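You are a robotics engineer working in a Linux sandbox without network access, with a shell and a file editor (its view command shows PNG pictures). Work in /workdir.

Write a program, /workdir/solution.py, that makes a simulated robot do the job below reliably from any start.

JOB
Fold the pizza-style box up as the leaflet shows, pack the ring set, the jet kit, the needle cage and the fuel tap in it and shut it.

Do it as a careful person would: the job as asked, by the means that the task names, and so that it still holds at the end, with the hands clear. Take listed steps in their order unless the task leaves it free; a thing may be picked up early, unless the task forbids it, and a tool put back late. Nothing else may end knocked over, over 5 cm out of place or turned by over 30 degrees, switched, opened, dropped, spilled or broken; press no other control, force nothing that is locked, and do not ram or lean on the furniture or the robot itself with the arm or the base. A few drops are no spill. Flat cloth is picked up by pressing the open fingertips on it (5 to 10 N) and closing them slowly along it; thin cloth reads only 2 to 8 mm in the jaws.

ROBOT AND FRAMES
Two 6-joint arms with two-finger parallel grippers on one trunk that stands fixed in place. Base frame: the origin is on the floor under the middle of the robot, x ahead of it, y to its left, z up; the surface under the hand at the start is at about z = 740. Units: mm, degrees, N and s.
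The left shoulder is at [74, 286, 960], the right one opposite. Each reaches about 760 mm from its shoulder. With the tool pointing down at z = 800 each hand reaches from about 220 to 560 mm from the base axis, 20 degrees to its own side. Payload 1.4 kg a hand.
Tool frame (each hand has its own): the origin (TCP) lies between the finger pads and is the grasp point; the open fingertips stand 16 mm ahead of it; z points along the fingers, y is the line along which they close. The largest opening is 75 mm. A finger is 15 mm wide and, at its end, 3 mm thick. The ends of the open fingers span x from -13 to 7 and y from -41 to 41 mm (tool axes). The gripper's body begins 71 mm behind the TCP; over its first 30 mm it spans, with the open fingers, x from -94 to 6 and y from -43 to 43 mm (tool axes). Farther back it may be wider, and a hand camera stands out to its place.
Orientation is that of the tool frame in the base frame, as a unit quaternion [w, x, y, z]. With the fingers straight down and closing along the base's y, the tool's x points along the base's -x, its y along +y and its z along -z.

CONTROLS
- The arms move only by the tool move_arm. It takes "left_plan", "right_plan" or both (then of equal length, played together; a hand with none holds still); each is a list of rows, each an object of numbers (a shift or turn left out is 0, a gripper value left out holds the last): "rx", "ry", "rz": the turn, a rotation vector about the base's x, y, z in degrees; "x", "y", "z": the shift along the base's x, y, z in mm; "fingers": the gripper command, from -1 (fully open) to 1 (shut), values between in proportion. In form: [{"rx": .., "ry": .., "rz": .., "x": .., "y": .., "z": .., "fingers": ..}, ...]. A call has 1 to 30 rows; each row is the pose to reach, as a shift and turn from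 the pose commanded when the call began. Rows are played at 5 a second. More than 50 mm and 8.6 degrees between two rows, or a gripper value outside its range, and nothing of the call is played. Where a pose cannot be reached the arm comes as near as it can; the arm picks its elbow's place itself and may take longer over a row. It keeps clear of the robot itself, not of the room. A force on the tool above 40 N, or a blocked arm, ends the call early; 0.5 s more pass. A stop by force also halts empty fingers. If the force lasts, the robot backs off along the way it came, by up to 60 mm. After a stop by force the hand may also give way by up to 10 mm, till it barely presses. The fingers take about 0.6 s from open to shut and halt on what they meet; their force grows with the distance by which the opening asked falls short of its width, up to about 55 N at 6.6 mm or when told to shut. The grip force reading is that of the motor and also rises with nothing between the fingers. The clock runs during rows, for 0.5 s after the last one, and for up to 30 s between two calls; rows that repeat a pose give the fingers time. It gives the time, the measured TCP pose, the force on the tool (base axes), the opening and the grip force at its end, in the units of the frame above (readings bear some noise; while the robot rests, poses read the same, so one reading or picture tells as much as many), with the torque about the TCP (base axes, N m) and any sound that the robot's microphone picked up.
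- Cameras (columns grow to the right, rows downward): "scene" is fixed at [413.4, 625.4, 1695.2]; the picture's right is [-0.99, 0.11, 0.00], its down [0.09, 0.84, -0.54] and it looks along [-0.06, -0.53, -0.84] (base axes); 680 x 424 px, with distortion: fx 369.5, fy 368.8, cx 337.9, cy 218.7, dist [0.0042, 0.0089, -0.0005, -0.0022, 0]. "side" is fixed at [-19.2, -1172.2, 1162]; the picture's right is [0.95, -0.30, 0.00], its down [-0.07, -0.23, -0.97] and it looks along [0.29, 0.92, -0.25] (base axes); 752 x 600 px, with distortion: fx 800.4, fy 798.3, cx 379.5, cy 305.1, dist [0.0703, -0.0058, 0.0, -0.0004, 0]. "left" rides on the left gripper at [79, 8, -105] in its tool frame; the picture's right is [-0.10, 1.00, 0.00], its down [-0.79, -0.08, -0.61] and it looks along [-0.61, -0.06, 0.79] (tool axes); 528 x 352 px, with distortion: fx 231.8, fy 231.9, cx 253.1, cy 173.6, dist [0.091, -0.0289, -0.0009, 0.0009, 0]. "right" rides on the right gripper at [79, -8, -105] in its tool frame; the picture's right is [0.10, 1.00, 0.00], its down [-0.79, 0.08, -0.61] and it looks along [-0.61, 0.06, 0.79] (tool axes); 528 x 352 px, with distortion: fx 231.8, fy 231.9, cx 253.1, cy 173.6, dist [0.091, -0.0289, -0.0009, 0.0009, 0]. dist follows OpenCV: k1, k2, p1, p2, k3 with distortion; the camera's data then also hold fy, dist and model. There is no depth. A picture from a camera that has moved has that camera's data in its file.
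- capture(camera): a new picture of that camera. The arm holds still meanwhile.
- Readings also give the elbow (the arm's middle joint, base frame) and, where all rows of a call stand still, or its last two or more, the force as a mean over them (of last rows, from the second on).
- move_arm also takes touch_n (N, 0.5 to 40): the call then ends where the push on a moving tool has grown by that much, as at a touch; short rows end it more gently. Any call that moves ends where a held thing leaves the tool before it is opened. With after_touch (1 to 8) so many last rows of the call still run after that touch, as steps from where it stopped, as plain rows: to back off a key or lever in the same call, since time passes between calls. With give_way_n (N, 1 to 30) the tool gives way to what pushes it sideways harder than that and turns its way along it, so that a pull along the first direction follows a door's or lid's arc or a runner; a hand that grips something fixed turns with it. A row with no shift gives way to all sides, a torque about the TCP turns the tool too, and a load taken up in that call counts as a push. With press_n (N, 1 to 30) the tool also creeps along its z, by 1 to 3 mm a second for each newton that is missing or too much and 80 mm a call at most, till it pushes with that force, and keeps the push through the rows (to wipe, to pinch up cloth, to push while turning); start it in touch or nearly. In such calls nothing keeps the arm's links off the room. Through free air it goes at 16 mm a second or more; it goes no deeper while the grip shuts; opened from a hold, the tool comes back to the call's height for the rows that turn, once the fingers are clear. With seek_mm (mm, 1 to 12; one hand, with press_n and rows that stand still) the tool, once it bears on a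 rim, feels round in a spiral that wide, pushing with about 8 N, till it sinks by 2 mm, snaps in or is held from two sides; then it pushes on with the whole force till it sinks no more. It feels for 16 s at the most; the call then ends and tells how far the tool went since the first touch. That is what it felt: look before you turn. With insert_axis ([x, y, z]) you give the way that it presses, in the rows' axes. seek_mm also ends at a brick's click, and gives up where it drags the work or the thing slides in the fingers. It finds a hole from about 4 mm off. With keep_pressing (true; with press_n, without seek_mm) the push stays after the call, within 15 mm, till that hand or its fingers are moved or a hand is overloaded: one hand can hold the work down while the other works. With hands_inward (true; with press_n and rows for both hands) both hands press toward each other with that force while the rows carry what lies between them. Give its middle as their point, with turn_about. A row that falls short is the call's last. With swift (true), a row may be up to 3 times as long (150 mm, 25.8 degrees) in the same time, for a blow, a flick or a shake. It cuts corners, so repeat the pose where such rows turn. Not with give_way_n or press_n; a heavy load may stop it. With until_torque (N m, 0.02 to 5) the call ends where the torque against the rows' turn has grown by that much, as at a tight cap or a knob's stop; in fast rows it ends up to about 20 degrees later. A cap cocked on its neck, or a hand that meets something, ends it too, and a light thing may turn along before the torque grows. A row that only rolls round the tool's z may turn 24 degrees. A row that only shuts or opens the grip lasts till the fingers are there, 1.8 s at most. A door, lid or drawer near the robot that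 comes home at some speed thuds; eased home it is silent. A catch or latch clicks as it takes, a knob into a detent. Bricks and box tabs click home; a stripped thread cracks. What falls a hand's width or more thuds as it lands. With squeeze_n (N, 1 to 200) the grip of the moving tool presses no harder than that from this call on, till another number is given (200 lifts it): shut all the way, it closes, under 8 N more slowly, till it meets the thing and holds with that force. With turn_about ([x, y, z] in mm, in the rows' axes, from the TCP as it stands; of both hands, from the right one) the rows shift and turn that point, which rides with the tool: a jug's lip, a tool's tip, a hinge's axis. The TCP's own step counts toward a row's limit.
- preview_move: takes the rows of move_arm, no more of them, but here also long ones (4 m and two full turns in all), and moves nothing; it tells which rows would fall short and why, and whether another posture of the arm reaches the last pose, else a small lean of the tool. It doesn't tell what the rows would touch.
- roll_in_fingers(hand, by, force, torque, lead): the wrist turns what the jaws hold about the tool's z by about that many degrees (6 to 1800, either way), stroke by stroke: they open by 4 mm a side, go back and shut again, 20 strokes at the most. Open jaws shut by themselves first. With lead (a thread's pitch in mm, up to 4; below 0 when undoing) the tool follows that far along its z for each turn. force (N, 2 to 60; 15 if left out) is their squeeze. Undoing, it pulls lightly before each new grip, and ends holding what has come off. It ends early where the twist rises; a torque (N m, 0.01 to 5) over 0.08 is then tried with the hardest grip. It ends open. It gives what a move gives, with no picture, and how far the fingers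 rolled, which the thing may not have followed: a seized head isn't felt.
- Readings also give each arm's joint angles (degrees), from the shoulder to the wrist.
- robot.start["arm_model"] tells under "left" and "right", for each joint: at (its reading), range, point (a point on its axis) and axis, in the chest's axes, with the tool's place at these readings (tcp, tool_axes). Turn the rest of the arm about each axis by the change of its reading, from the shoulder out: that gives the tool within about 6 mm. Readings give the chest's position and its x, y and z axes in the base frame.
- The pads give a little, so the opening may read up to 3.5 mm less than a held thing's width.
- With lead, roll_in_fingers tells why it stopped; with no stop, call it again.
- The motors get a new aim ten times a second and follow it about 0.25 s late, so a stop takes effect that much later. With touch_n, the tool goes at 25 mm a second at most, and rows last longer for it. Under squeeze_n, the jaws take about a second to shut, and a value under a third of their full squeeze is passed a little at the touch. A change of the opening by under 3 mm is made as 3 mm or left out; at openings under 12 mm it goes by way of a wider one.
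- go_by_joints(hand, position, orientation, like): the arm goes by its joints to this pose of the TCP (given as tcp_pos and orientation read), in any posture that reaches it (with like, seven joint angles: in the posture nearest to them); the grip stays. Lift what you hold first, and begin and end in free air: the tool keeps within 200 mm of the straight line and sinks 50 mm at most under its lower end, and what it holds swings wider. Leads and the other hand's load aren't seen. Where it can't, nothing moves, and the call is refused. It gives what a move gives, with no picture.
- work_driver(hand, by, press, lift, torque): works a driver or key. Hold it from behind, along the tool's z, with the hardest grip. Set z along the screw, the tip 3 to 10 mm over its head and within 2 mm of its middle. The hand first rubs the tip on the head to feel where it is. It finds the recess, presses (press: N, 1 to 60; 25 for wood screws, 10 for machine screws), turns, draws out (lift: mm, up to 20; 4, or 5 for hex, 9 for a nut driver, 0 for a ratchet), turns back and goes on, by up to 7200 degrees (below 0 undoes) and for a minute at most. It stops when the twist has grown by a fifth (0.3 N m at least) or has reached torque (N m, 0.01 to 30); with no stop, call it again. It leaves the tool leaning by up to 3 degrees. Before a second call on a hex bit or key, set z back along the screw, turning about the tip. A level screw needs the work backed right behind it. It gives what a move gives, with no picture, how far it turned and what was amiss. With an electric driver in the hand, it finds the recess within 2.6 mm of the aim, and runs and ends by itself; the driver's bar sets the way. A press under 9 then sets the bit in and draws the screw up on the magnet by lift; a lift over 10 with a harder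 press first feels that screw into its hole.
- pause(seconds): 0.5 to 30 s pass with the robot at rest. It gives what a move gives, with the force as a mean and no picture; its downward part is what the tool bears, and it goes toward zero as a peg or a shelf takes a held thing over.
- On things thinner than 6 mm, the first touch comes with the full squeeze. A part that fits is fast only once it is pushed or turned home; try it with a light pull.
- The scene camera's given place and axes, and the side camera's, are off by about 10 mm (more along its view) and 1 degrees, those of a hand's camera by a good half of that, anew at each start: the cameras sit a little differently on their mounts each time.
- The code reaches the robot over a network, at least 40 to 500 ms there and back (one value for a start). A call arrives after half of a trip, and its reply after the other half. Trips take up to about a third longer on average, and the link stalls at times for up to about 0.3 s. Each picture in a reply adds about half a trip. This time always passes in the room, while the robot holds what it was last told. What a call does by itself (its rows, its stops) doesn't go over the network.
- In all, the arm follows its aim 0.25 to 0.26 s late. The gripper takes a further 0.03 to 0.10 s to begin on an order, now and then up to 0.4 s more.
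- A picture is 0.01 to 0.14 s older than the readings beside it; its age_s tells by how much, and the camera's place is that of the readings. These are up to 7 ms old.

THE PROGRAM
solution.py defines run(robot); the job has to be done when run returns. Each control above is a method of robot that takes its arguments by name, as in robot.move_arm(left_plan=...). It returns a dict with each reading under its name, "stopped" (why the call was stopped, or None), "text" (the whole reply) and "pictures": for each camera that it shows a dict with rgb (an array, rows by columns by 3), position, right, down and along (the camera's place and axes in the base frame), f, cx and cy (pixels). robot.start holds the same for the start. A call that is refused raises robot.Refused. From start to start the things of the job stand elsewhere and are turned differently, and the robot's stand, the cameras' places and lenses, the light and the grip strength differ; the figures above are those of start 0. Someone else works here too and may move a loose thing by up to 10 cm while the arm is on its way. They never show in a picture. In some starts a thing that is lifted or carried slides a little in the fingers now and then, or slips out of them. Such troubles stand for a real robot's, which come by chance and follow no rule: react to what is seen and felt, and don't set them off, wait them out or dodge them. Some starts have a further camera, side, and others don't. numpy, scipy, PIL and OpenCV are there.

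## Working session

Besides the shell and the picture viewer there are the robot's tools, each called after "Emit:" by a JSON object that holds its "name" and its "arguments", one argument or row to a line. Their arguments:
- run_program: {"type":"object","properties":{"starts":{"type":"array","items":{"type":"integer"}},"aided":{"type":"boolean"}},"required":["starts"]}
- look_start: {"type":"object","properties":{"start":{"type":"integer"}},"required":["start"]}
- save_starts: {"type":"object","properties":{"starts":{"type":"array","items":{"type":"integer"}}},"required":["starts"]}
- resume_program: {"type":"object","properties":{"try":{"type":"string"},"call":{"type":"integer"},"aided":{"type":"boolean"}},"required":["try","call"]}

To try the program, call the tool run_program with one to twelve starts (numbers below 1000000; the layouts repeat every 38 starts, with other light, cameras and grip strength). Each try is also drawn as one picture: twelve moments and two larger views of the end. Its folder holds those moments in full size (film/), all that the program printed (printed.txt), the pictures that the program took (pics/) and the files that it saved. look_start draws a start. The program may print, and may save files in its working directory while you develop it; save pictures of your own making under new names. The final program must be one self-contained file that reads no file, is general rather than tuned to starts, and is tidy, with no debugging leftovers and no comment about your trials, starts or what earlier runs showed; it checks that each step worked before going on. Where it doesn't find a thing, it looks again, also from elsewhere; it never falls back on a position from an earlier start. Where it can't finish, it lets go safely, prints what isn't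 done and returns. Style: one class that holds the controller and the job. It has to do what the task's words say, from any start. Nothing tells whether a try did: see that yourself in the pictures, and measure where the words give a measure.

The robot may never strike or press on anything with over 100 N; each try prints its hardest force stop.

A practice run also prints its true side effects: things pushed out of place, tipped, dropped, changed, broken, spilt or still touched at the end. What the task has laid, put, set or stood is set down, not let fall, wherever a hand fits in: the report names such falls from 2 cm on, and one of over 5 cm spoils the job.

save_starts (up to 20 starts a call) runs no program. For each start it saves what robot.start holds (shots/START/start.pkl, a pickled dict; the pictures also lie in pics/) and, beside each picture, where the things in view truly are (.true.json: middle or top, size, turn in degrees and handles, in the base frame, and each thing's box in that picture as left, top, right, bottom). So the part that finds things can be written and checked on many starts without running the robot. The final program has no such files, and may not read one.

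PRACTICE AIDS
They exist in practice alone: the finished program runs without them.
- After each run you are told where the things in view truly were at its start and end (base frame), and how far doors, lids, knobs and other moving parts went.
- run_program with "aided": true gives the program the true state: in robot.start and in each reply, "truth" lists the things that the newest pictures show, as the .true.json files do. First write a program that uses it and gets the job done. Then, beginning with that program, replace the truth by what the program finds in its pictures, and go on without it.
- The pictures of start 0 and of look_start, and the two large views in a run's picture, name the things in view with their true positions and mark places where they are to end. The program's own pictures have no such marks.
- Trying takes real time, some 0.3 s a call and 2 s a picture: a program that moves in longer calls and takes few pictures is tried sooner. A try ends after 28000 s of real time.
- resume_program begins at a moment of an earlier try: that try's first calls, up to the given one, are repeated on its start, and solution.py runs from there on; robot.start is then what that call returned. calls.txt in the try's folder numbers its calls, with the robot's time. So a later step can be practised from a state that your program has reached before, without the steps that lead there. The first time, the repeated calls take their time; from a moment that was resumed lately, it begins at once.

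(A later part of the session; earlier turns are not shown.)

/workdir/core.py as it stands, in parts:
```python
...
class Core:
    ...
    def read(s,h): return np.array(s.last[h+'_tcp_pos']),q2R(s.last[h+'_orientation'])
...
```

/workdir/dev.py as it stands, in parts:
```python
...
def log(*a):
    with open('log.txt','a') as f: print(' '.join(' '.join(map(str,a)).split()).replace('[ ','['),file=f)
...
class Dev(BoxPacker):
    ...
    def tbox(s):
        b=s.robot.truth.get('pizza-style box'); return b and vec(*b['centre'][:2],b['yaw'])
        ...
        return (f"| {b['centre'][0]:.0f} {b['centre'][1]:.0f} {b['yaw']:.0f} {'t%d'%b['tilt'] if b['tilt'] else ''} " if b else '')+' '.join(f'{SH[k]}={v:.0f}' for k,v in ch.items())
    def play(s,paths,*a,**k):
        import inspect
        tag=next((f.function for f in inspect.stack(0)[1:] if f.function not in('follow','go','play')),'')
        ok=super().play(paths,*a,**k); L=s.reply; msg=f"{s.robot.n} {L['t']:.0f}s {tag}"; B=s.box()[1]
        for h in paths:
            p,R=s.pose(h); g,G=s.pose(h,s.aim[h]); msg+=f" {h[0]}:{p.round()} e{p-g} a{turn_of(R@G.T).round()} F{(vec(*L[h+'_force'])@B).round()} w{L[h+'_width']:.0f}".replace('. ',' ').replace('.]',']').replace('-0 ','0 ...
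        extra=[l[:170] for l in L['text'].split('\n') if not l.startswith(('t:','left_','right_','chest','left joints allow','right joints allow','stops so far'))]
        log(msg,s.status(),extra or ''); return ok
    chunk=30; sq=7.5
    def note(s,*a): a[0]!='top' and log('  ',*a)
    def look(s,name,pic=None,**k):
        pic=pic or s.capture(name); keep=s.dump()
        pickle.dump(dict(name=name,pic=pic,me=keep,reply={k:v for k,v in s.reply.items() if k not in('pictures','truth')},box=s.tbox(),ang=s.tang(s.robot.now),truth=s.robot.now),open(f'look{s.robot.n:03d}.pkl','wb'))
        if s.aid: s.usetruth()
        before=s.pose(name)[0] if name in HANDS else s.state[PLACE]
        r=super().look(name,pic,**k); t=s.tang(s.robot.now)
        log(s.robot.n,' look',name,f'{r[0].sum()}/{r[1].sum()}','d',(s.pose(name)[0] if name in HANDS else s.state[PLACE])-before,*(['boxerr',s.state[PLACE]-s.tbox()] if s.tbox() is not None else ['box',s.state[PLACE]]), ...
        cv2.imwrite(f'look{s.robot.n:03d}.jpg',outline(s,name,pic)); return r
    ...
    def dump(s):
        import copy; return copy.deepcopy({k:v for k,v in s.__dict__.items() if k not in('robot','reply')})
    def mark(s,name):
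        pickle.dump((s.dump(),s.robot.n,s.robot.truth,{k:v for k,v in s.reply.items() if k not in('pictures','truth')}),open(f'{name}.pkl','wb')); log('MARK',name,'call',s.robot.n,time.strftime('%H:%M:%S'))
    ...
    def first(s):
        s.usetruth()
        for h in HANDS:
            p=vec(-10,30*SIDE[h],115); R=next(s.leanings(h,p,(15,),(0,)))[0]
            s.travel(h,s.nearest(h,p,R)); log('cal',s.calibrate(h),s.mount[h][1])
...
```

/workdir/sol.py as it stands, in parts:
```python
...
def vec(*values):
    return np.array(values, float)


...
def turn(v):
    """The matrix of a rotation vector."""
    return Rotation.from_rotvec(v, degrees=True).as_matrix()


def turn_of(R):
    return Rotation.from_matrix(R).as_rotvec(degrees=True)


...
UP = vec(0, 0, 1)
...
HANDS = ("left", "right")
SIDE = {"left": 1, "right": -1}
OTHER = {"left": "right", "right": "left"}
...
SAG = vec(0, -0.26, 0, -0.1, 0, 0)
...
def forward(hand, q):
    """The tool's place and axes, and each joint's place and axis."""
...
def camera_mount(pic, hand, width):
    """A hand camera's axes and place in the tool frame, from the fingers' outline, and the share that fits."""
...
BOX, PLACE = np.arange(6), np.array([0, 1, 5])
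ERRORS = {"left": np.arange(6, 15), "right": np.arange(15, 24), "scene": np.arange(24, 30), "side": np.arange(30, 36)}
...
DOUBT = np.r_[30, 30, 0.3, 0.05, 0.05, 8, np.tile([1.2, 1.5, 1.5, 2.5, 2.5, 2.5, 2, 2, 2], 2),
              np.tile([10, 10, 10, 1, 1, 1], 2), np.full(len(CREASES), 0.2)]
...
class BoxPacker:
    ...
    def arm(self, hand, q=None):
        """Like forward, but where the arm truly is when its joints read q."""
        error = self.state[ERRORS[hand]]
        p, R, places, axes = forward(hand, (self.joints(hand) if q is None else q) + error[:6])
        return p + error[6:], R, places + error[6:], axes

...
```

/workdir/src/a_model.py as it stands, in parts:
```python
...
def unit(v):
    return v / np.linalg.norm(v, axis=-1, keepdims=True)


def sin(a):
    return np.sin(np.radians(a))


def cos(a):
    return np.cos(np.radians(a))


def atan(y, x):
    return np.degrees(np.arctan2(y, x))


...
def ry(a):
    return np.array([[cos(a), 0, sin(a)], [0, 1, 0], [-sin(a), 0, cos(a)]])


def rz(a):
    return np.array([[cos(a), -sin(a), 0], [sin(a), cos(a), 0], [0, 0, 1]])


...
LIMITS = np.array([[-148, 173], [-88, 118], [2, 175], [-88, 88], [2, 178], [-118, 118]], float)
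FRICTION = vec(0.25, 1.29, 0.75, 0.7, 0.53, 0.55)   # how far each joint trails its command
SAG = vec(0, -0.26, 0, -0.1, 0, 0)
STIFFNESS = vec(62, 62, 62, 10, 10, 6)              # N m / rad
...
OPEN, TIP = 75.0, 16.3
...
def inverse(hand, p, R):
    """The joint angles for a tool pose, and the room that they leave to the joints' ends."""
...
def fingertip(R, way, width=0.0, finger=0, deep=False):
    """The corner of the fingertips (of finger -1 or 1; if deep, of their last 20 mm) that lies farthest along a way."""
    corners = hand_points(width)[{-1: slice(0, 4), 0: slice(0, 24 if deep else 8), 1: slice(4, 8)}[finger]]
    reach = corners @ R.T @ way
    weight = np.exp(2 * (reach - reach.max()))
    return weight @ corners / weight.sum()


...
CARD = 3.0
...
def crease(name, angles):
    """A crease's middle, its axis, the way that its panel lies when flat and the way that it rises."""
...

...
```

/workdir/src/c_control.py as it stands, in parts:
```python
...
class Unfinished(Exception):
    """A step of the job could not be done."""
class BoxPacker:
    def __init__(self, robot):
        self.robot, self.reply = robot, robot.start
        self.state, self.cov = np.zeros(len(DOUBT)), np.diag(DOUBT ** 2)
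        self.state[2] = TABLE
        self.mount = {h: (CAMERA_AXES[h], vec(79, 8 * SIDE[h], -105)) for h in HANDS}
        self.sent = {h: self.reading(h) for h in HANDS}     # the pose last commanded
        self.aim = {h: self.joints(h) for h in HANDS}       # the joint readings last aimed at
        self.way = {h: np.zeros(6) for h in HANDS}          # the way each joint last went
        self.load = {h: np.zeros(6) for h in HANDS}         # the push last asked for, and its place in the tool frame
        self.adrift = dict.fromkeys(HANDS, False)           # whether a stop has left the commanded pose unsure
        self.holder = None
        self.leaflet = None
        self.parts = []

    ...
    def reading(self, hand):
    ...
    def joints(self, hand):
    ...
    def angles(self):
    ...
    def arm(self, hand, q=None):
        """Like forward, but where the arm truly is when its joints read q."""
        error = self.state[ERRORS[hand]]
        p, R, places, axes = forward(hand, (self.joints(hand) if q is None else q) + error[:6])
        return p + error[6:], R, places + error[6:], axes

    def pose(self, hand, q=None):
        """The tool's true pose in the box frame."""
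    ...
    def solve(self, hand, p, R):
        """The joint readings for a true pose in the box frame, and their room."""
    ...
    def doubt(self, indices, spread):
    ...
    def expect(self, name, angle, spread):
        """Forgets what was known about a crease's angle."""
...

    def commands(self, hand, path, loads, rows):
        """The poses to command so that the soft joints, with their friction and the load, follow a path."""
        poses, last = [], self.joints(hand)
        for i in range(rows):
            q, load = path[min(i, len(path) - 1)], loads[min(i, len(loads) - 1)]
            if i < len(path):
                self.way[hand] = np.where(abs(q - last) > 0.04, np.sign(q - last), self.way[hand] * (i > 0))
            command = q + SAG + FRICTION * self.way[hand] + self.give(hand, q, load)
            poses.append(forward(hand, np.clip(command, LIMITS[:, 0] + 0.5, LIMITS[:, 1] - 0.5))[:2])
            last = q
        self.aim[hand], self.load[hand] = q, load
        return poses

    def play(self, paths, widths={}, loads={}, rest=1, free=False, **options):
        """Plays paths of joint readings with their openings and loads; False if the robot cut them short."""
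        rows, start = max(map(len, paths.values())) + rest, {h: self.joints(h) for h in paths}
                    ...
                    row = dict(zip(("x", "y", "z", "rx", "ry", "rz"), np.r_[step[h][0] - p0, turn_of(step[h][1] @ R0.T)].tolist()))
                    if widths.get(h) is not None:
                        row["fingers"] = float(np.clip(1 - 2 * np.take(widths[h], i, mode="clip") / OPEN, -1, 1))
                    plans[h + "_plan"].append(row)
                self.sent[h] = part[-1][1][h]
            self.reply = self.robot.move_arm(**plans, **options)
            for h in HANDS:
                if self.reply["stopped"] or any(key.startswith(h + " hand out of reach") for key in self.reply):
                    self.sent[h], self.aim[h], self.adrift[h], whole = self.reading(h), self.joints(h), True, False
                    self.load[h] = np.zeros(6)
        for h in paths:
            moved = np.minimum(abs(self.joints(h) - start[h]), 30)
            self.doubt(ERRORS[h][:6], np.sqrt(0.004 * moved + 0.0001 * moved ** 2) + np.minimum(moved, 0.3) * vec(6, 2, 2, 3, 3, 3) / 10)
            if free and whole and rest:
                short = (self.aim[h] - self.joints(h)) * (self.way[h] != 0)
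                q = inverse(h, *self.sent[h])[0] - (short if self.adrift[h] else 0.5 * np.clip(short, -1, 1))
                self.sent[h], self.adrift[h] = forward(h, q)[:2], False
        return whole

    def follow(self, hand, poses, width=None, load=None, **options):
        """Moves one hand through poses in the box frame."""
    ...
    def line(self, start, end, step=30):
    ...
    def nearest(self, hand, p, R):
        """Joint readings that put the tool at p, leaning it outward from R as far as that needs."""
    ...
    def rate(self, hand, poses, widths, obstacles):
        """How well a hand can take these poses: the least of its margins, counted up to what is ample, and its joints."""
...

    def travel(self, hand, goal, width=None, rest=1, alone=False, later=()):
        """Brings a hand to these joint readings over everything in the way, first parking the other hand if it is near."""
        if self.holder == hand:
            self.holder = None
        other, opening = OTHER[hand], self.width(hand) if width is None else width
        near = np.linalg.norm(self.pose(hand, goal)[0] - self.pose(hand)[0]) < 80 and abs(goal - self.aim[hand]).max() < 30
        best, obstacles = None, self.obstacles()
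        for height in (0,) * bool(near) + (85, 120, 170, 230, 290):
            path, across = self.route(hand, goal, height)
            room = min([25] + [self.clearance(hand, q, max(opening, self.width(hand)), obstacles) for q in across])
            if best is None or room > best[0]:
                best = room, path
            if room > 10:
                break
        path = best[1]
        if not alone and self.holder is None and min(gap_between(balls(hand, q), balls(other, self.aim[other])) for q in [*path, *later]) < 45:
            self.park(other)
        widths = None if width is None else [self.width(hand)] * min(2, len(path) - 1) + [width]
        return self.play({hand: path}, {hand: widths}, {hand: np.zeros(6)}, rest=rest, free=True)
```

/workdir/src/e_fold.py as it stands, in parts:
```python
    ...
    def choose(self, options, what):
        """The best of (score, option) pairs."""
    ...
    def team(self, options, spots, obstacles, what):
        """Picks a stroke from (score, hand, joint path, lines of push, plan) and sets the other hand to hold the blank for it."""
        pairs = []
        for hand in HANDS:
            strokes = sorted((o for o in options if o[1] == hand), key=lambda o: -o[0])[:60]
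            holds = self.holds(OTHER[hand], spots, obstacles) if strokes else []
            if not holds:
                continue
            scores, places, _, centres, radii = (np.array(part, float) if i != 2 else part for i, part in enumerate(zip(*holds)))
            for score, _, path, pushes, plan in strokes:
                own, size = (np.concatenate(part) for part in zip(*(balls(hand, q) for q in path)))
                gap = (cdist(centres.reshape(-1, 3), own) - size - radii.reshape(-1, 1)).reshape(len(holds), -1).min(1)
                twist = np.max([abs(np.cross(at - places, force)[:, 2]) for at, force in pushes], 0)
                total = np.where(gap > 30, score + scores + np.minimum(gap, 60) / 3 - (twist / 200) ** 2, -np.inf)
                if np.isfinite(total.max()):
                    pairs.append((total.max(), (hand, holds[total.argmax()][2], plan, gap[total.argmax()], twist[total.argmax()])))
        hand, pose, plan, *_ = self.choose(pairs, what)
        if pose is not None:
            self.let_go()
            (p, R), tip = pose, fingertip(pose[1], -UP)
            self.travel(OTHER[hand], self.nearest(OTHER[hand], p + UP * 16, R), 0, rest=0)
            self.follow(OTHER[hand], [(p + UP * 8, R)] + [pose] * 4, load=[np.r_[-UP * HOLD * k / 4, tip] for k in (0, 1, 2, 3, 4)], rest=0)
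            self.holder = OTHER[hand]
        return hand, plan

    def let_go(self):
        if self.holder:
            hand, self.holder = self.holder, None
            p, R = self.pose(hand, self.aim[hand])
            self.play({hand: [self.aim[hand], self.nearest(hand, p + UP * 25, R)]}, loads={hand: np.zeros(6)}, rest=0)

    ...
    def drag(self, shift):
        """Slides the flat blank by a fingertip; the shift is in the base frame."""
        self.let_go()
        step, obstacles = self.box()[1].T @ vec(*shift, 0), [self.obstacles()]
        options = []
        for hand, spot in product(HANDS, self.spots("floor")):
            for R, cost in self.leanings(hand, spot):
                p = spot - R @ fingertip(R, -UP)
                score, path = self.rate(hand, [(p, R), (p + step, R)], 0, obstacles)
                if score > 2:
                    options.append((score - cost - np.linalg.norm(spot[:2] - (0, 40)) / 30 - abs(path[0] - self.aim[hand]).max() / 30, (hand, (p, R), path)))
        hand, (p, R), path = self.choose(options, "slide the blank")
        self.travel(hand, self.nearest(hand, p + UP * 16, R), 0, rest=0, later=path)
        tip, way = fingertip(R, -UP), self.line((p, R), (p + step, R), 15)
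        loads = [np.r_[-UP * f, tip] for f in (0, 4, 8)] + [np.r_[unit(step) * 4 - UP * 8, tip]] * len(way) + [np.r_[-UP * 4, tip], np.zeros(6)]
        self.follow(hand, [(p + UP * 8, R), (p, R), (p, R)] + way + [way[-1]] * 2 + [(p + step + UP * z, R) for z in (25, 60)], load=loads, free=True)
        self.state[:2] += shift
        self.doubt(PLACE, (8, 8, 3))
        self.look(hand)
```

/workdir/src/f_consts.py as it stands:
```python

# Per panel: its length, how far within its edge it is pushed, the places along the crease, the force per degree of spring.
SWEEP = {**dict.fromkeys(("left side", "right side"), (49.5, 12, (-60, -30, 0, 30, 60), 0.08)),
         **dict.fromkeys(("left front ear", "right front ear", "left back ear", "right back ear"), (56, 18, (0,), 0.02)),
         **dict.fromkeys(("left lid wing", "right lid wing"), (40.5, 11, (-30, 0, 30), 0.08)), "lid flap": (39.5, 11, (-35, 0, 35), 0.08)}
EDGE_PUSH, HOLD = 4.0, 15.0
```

```bash
cd /workdir && cat > t_id4.py <<'E'
from dev import *
import os; os.chdir('/tmp')
np.set_printoptions(precision=2)
from scipy.optimize import least_squares
def grav(h,q):
    p,R,pl,ax=forward(h,q); M=[((pl[1]+pl[2])/2,1.,2),((pl[2]+pl[3])/2,.9,3),(pl[4],.5,4),(p+R@vec(-35,0,-110),.9,6)]
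    return np.array([sum(m*9.8*np.cross(ax[j],c-pl[j])@-UP/1000 for c,m,k in M if j<k) for j in range(6)])
class F:
    Refused=Exception
out={}
for st in (7,3):
    D=pickle.load(open(f'/workdir/runs/021_start{st}/id.pkl','rb'))
    for h in HANDS:
        d=[x for x in D if x['h']==h]
        E=np.array([x['cmd'][-1]-x['q'] for x in d]); W=np.array([np.sign(x['cmd'][-1]-x['q']-SAG) for x in d]); G=np.array([grav(h,x['q']) for x in d]); big=np.array([len(x['path'])>2 for x in d])
        print(st,h,'stops',sum(x['stop'] for x in d),'raw diff',np.abs(np.array([np.delete(x['raw'],2)-x['q'] for x in d])).max(0))
        for j in range(6):
            A=np.c_[np.ones(len(d)),W[:,j],W[:,j]*(abs(G[:,j])-abs(G[:,j]).mean()),G[:,j]-G[:,j].mean()] if j in(1,2,3) else np.c_[np.ones(len(d)),W[:,j]]
            c=np.linalg.lstsq(A,E[:,j],rcond=None)[0]; r=E[:,j]-A@c
            print('  J',j+1,c,'G',G[:,j].mean().round(1),'rms small %.2f big %.2f'%(r[~big].std(),np.sqrt((r[big]**2).mean())),'max %.2f'%abs(r).max())
        f=F(); f.start=pickle.load(open(f'/workdir/shots/{st}/start.pkl','rb')); s=BoxPacker(f); L=[]
        for x in d:
            if 'pic' not in x: continue
            p,R=forward(h,x['q'])[:2]; s.reply=dict(s.reply); s.reply[h+'_tcp_pos']=p; s.reply[h+'_orientation']=np.roll(Rotation.from_matrix(R).as_quat(),1); s.reply[OTHER[h]+'_tcp_pos']=vec(300,-400*SIDE[h],930)
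            if not L: s.mount[h]=camera_mount(x['pic'],h,75)[0]
            s.cov=np.diag(DOUBT**2); s.state[PLACE]=x['box']; s.cov[PLACE,PLACE]=1e-4; r=s.look(h,x['pic']); s.cov=np.diag(DOUBT**2); s.cov[PLACE,PLACE]=1e-4; s.cov[ERRORS[h][6:],ERRORS[h][6:]]=100; r=s.look(h,x['pic'],spans=(7,4,3,3))
            L.append((x['q'],np.sign(x['cmd'][-1]-x['q']-SAG),grav(h,x['q']),s.arm(h)[:2],r[0].sum()))
        out[st,h]=L
pickle.dump(out,open('/tmp/id4.pkl','wb'))
E
python3 t_id4.py
```

```text
7 left stops 0 raw diff [0.13 0.14 0.26 0.32 0.12 0.16]
  J 1 [-0.07  0.36] G 0.0 rms small 0.12 big 0.18 max 0.39
  J 2 [-0.07  1.14  0.11  0.  ] G 6.1 rms small 0.12 big 0.18 max 0.43
  J 3 [-0.14  1.03  0.08 -0.11] G 4.1 rms small 0.22 big 0.18 max 0.39
  J 4 [-0.19  1.06  0.78 -0.83] G 0.4 rms small 0.25 big 0.64 max 1.31
  J 5 [-0.05  0.78] G -0.0 rms small 0.18 big 0.18 max 0.37
  J 6 [-0.11  0.83] G 0.0 rms small 0.14 big 0.74 max 1.44
7 right stops 0 raw diff [0.16 0.15 0.23 0.16 0.12 0.12]
  J 1 [0.05 0.41] G 0.0 rms small 0.14 big 0.14 max 0.36
  J 2 [-0.17  1.37  0.14  0.09] G 8.8 rms small 0.15 big 0.19 max 0.41
  J 3 [-0.11  0.74  0.03 -0.92] G 4.5 rms small 0.23 big 0.56 max 0.92
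  J 4 [-0.16  0.91 -0.34 -0.91] G 0.3 rms small 0.27 big 0.35 max 0.69
  J 5 [0.12 0.86] G -0.1 rms small 0.17 big 0.13 max 0.53
  J 6 [0.   0.66] G 0.0 rms small 0.20 big 0.19 max 0.44
3 left stops 0 raw diff [0.13 0.16 0.19 0.17 0.15 0.17]
  J 1 [0.08 0.42] G 0.0 rms small 0.18 big 0.18 max 0.39
  J 2 [-0.09  0.99  0.1  -0.02] G 6.1 rms small 0.18 big 0.28 max 0.62
  J 3 [-0.23  0.92  0.31 -0.05] G 4.1 rms small 0.32 big 0.25 max 1.09
  J 4 [-0.04  1.03  0.83 -0.15] G 0.4 rms small 0.29 big 0.88 max 2.08
  J 5 [0.03 0.71] G -0.0 rms small 0.18 big 0.23 max 0.48
  J 6 [0.11 0.79] G 0.0 rms small 0.25 big 0.92 max 2.02
3 right stops 0 raw diff [0.12 0.15 0.3  0.26 0.13 0.14]
  J 1 [0.04 0.33] G 0.0 rms small 0.10 big 0.12 max 0.19
  J 2 [-0.14  1.29  0.09  0.03] G 9.0 rms small 0.12 big 0.13 max 0.27
  J 3 [-0.23  0.8  -0.19 -0.07] G 4.5 rms small 0.24 big 0.26 max 0.54
  J 4 [-0.07  0.67 -0.09 -0.08] G 0.3 rms small 0.23 big 0.49 max 1.08
  J 5 [0.13 0.73] G -0.1 rms small 0.19 big 0.37 max 0.82
  J 6 [-0.01  0.76] G 0.0 rms small 0.21 big 0.33 max 0.64
```

```bash
cd /workdir && cat > t_id5.py <<'E'
from dev import *
np.set_printoptions(precision=2)
from scipy.optimize import least_squares
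out=pickle.load(open('/tmp/id4.pkl','rb'))
for (st,h),L in out.items():
    L=[l for l in L if l[4]>70]
    for mode in ('off','way','way+flex','way+flex+sgn'):
        def res(x,full=False):
            r=[]
            for q,w,g,(p,R),n in L:
                dq=x[:6]+(x[6:12]*w if 'way' in mode else 0)+(x[12:18]*(g-[0,7,4,0,0,0]) if 'flex' in mode else 0)+(x[18:24]*np.tanh(g/.03)*[0,0,0,1,1,0] if 'sgn' in mode else 0)
                P,Q=forward(h,q+dq)[:2]; P=P+x[24:27]+Q@x[27:30]; Q=Q@turn(x[30:33]); r.append(np.r_[P-p,3*turn_of(Q@R.T)])
            return np.array(r) if full else np.r_[np.ravel(r),x/np.r_[[3]*6,[1]*6,[1]*6,[1]*6,[5]*3,[3]*3,[1]*3]*.5]
        x=least_squares(res,np.zeros(33)).x; r=res(x,True)
        print(st,h,len(L),mode,'rms',np.sqrt((r**2).mean(0)))
        if mode=='way+flex+sgn': print('   off',x[:6],'way',x[6:12],'\n   flex',x[12:18],'sgn',x[21:23],'base',x[24:27],'tool',x[27:33])
E
python3 t_id5.py
```

```text
7 left 21 off rms [1.75 1.3  0.94 1.3  1.63 1.35]
7 left 21 way rms [1.34 1.02 0.95 1.36 1.48 1.15]
7 left 21 way+flex rms [1.18 0.76 0.92 1.04 1.36 1.16]
7 left 21 way+flex+sgn rms [1.16 0.73 0.88 0.84 1.3  1.12]
   off [ 0.41 -0.46  0.31 -0.28  2.43  0.9 ] way [-0.17 -0.02 -0.09  0.16 -0.    0.23] 
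   flex [-0.    0.17  0.23  0.62 -3.61 -2.05] sgn [-0.08  0.66] base [-1.24 -5.38  5.86] tool [ 2.84 -0.3   5.89 -0.34 -0.22 -0.07]
7 right 21 off rms [1.22 1.1  1.1  0.67 1.11 0.71]
7 right 21 way rms [0.9  0.43 0.69 0.64 1.1  0.62]
7 right 21 way+flex rms [0.85 0.4  0.64 0.46 1.1  0.6 ]
7 right 21 way+flex+sgn rms [0.82 0.37 0.63 0.46 1.12 0.59]
   off [ 0.96 -1.56  0.42  3.35  2.39  0.05] way [-0.16 -0.11 -0.    0.08  0.03  0.14] 
   flex [ 0.    0.18  0.04 -0.07  0.43 -0.41] sgn [0.12 0.08] base [ 15.6    2.46 -12.97] tool [-1.32  1.1  -3.72 -0.25  0.33 -0.09]
3 left 21 off rms [0.88 1.26 0.78 1.05 0.95 0.92]
3 left 21 way rms [0.69 0.83 0.8  1.02 0.94 0.8 ]
3 left 21 way+flex rms [0.49 0.52 0.93 0.76 0.76 0.8 ]
3 left 21 way+flex+sgn rms [0.5  0.49 0.87 0.63 0.77 0.79]
   off [-0.34 -0.12  0.38 -0.13 -0.91  0.47] way [-0.16 -0.06 -0.06  0.01 -0.03  0.02] 
   flex [ 0.    0.16 -0.03  0.84 -1.9  -1.58] sgn [0.07 0.43] base [ 2.83 -0.25  5.61] tool [ 2.41 -0.83  4.8  -0.04 -0.26  0.02]
3 right 21 off rms [1.57 1.35 1.16 0.91 1.26 0.69]
3 right 21 way rms [1.29 0.74 0.65 0.91 1.21 0.52]
3 right 21 way+flex rms [1.06 0.68 0.61 0.66 1.12 0.5 ]
3 right 21 way+flex+sgn rms [1.   0.65 0.6  0.59 1.2  0.5 ]
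   off [-0.05 -2.34  1.23  2.8   1.25 -1.14] way [-0.17 -0.11 -0.01 -0.01 -0.08  0.01] 
   flex [ 0.    0.26 -0.2   0.41  1.08 -1.53] sgn [0.13 0.3 ] base [11.6   4.09 -7.9 ] tool [-0.56  1.46  2.44 -0.31  0.38 -0.25]
```

```bash
cd /workdir
python3 - <<'E'
s=open('src/a_model.py').read()
s=s.replace("FRICTION = vec(0.25, 1.29, 0.75, 0.7, 0.53, 0.55)   # how far each joint trails its command\nSAG = vec(0, -0.26, 0, -0.1, 0, 0)",
"FRICTION = vec(0.38, 0.45, 0.85, 0.9, 0.77, 0.76)   # how far each joint trails its command, unloaded\nSAG = vec(0, -0.12, -0.18, -0.12, 0, 0)\nSLACK = vec(0.165, 0.08, 0, 0, 0, 0)                # how far each link trails its joint's reading")
open('src/a_model.py','w').write(s)
s=open('src/c_control.py').read()
s=s.replace("        self.adrift = dict.fromkeys(HANDS, False)           # whether a stop has left the commanded pose unsure\n","        self.adrift = dict.fromkeys(HANDS, 0.0)             # the variance that a stop has left in the commanded joints\n")
s=s.replace("(self.joints(hand) if q is None else q) + error[:6])","(self.joints(hand) - SLACK * self.way[hand] if q is None else q) + error[:6])")
a=s.index('    def commands'); b=s.index('    def play')
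s=s[:a]+'''    def commands(self, hand, path, loads, rows):
        """The poses to command so that the soft joints, with their friction and the load, follow a path."""
        poses, last, way = [], self.joints(hand) - SLACK * self.way[hand], np.zeros(6)
        for i in range(rows):
            q, load = path[min(i, len(path) - 1)], loads[min(i, len(loads) - 1)]
            moves = abs(q - last) > 0.05
            way, last = np.where(moves, np.sign(q - last), way), np.where(moves, q, last)
            places, give = forward(hand, q)[2], self.give(hand, q, load)
            burden = 0.022 * np.linalg.norm((places[3] + places[4] - 2 * places[1])[:2]) / 2 - give[1]
            command = q + SAG + (FRICTION + SLACK + vec(0, 0.1, 0, 0, 0, 0) * abs(burden)) * way + give
            poses.append(forward(hand, np.clip(command, LIMITS[:, 0] + 0.5, LIMITS[:, 1] - 0.5))[:2])
        self.aim[hand], self.load[hand], self.way[hand] = q, load, np.where(way != 0, way, self.way[hand])
        return poses

'''+s[b:]
s=s.replace("self.reading(h), self.joints(h), True, False","self.reading(h), self.joints(h), 4.0, False")
a=s.index('            self.doubt(ERRORS[h][:6], np.sqrt'); b=s.index('        return whole')
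s=s[:a]+'''            self.doubt(ERRORS[h][:6], np.sqrt(0.003 * moved + 0.0001 * moved ** 2) + np.minimum(moved, 0.3) * vec(2, 2, 2, 4, 4, 4) / 10)
            if free and whole and rest and self.adrift[h] > 0.01:
                gain = self.adrift[h] / (self.adrift[h] + 0.05 + 0.1 * (moved.max() > 12))
                short = (self.aim[h] + SLACK * self.way[h] - self.joints(h)) * (moved > 0.1)
                self.sent[h] = forward(h, inverse(h, *self.sent[h])[0] - gain * short)[:2]
                self.adrift[h] *= 1 - gain
'''+s[b:]
s=s.replace("def travel(self, hand, goal, width=None, rest=1,","def travel(self, hand, goal, width=None, rest=2,")
open('src/c_control.py','w').write(s)

s=open('src/e_fold.py').read()
s=s.replace('''            self.follow(OTHER[hand], [(p + UP * 8, R)] + [pose] * 4, load=[np.r_[-UP * HOLD * k / 4, tip] for k in (0, 1, 2, 3, 4)], rest=0)
''','''            poses, loads = self.landing(pose, tip, HOLD, 16)
            self.follow(OTHER[hand], poses, load=loads, rest=0)
''')
s=s.replace('''    def let_go(self):''','''    def landing(self, pose, at, force, height):
        """Poses and loads that set the tool down gently from a height and then press with a force."""
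        heights, forces = np.arange(height - 6, 0, -5), [*np.arange(0, min(force, 4), 1.3), *np.arange(4, force, 4), force]
        return ([(pose[0] + UP * z, pose[1]) for z in heights] + [pose] * len(forces),
                [np.r_[-UP * f, at] for f in [0] * len(heights) + forces])

    def let_go(self):''')
a=s.index('        loads = [np.r_[-UP * f, tip] for f in (0, 4, 8)]'); b=s.index('        self.state[:2] += shift')
s=s[:a]+'''        poses, loads = self.landing((p, R), tip, 8, 16)
        loads += [np.r_[unit(step) * 5 - UP * 8, tip]] * (len(way) + 1) + [np.r_[-UP * 4, tip], np.zeros(6)]
        self.follow(hand, poses + way + [way[-1]] * 3 + [(p + step + UP * z, R) for z in (25, 60)], load=loads, free=True)
'''+s[b:]
s+='''
    def straddle(self, name, flip, lean, along, angle, tilt):
        """One fingertip stays on the card inside a crease; the other takes the panel's edge up as the hand tilts: poses, openings."""
        middle, axis, out, up = crease(name, self.angles())
        length = STRADDLE[name][0]
        inner, poses, widths = min(34, OPEN - 5.5 - length * cos(angle)), [], []
        for a in np.arange(angle, 130, self.da):
            edge = vec(inner + length * cos(a) + 1.5 * sin(a), length * sin(a) - 1.5 * cos(a) - 1.5)
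            phi = atan(edge[1], edge[0]) - np.degrees(np.arcsin(min(1, length * sin(angle) / np.linalg.norm(edge))))
            if phi > tilt:
                break
            closing, pointing = -flip * (out * cos(phi) + up * sin(phi)), out * sin(phi) - up * cos(phi)
            R = np.c_[np.cross(closing, pointing), closing, pointing] @ ry(lean)
            for width in [OPEN] * (not poses) + [edge @ (cos(phi), sin(phi))]:
                tip = fingertip(R, -up, width, flip) * (1, 0, 1) + (0, flip * width / 2, 0)
                poses.append((middle + axis * along - out * inner + up * CARD / 2 - R @ tip, R))
                widths.append(width)
                inner -= 2.5 * (width == OPEN)
        return poses, widths

    def lift_edge(self, name, goal=18, goes=6):
        """Raises a flat panel by its edge, in as many goes as it takes till it stays at the goal angle."""
        group = [name] + ["inner wall"] * (name == "wall top")
        for _ in range(goes):
            angle = sum(self.angles()[n] for n in group)
            if angle > goal:
                return
            options, obstacles = [], [self.obstacles(touched=group)]
            for hand, flip, lean, along in product(HANDS, (-1, 1), (-20, -10, 0, 10, 20, 35), STRADDLE[name][1]):
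                for tilt in (36, 28, 20):
                    poses, widths = self.straddle(name, flip, lean, along, angle, tilt)
                    score, path = self.rate(hand, [poses[0], poses[-1]], [OPEN, widths[-1]], obstacles)
                    if score > 0:
                        away = abs(path[0] - self.aim[hand]).max()
                        options.append((min(score, 8) + tilt / 3 - abs(lean) / 6 - abs(along) / 100 - min(away, 40) / 20, (hand, flip, lean, along, tilt)))
                        break
            hand, flip, lean, along, tilt = self.choose(options, f"reach the {name}'s edge")
            self.let_go()
            poses, _ = self.straddle(name, flip, lean, along, angle, tilt)
            p, R = poses[0]
            self.travel(hand, self.nearest(hand, p + UP * 16, R), OPEN, later=[self.solve(hand, *poses[-1])[0]])
            self.look(hand)
            angle = sum(self.angles()[n] for n in group)
            poses, widths = self.straddle(name, flip, lean, along, angle, tilt)
            (p, R), tip = poses[0], fingertip(R, -UP) * (1, 0, 1)
            down, loads = self.landing(poses[0], tip, self.p1, 16)
            self.follow(hand, down + [poses[1]] * 2, [OPEN] * len(down) + [widths[1] - self.under], loads, rest=0)
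            press = [np.r_[-UP * self.p2, tip + (0, flip * y, 0)] for y in [10, 20] + [w / 2 for w in widths[2:]]]
            self.follow(hand, [poses[1]] * 2 + poses[2:], 0, press, rest=0, squeeze_n=self.sq)
            spot = poses[-1][0] + poses[-1][1] @ (0, flip * widths[-1] / 2, 0)
            back = spot - poses[-1][1] @ (0, flip * OPEN / 2, 0), poses[-1][1]
            self.follow(hand, [back] * 2 + self.line(back, (p + UP * 16, R), 40), OPEN, [press[-1] * (1, 1, 0.4, 1, 1, 1)] * 2 + [np.zeros(6)],
                        free=True, squeeze_n=200)
            self.doubt(PLACE, (5, 5, 1.5))
            for n in group:
                self.expect(n, (angle + 18) / len(group), 12)
            self.look(hand)
        raise Unfinished(f"lift the {name}")
'''
open('src/e_fold.py','w').write(s)
open('src/f_consts.py','a').write('''# Per panel: its length from the crease, and the places along the crease where its edge may be taken.
STRADDLE = {**dict.fromkeys(("left side", "right side"), (49.5, (-60, -30, 0, 30, 60))), "wall top": (52.4, (0,)),
            **dict.fromkeys(("left lid wing", "right lid wing"), (40.5, (-30, 0, 30))), "lid flap": (39.5, (-35, 0, 35))}
''')
s=open('dev.py').read().replace("chunk=30; sq=7.5","chunk=30; sq=8; p1=9; p2=17; under=3.5; da=6").replace("w{L[h+'_width']:.0f}\"","w{L[h+'_width']:.0f}/{L[h+'_finger_force']:.0f}\"")
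open('dev.py','w').write(s)
E
./build.sh; cat > solution.py <<'E'
import sys; sys.path.insert(0,'/workdir')
from dev import *
def run(robot):
    s=Dev(robot); s.leaflet=(vec(575,220,740) if s.tbox()[0]==380 else vec(750,160,740)),rz(-7)@ry(36),(vec(0,-210,0),vec(150,210,330))
    s.first(); s.mark('cal')
    for n in ('right side','lid flap','right lid wing','left side','wall top'):
        try: s.lift_edge(n,10,2)
        except Unfinished as e: log(e)
E
python3 sim.py 7 2>&1 | grep -v "^[0-9]* lift_edge " | cut -c1-170 | tail -30
```

```text
start 07:37:22
3 travel left 7 [-10. 30. 115.] [34. 22. 106. 36. 90. 0.] room 18 gap 264 clr 106
cal True [79. 8. -105.]
5 travel left 8 [-21. 343. 190.] [-23. -6. 120. 51. 84. -22.] room 37 gap 397 clr 120
8 travel right 11 [-10. -30. 115.] [47. 42. 76. 48. 90. -0.] room 16 gap 246 clr 116
cal True [79. -8. -105.]
MARK cal
choose reach the right side's edge 28 18.0 left -1 0 0 36
11 travel right 11 [-160. -445. 190.] [-23. -6. 120. 51. 84. -22.] room 23 gap 299 clr 129
15 travel left 13 [105. -1. 34.] [31. 67. 47. 67. 88. -49.] room 3 gap 366 clr 34
choose reach the lid flap's edge 15 18.0 left -1 0 0 36
28 travel left 17 [1. 321. 34.] [-18. 28. 121. 31. 88. -8.] room 3 gap 366 clr 23
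choose reach the right lid wing's edge 32 18.0 left -1 0 0 36
41 travel left 16 [91. 237. 34.] [4. 39. 102. 42. 89. -76.] room 32 gap 531 clr 27
choose reach the left side's edge 41 18.0 left 1 0 0 36
53 travel left 12 [-105. -1. 34.] [54. 36. 108. 35. 92. -26.] room 32 gap 285 clr 26
choose reach the wall top's edge 7 16.3 right 1 -10 0 36
65 travel left 13 [-21. 343. 190.] [-23. -6. 120. 51. 84. -22.] room 35 gap 285 clr 23
68 travel right 11 [3. -162. 34.] [29. 42. 96. 33. 91. 19.] room 29 gap 400 clr 34
 2.502596855163574
```

```bash
cd /workdir; ls; wc -l src/* dev.py solution.py
```

```text
__pycache__
build.sh
core.py
dev.py
geo0.py
lg.sh
lib.py
mont.py
pics
rect0.py
rect1.py
runs
shots
show.sh
sim.py
sol.py
solution.py
src
start0
t_ekf.py
t_env.py
t_fing.py
t_fing2.py
t_fit.py
t_id.py
t_id2.py
t_id3.py
t_id4.py
t_id5.py
t_prev.py
t_prev2.py
v
vis.py
  216 src/a_model.py
  124 src/b_vision.py
  232 src/c_control.py
  106 src/d_look.py
  217 src/e_fold.py
    9 src/f_consts.py
  166 src/old_e_fold.txt
   70 dev.py
    8 solution.py
 1148 total
```

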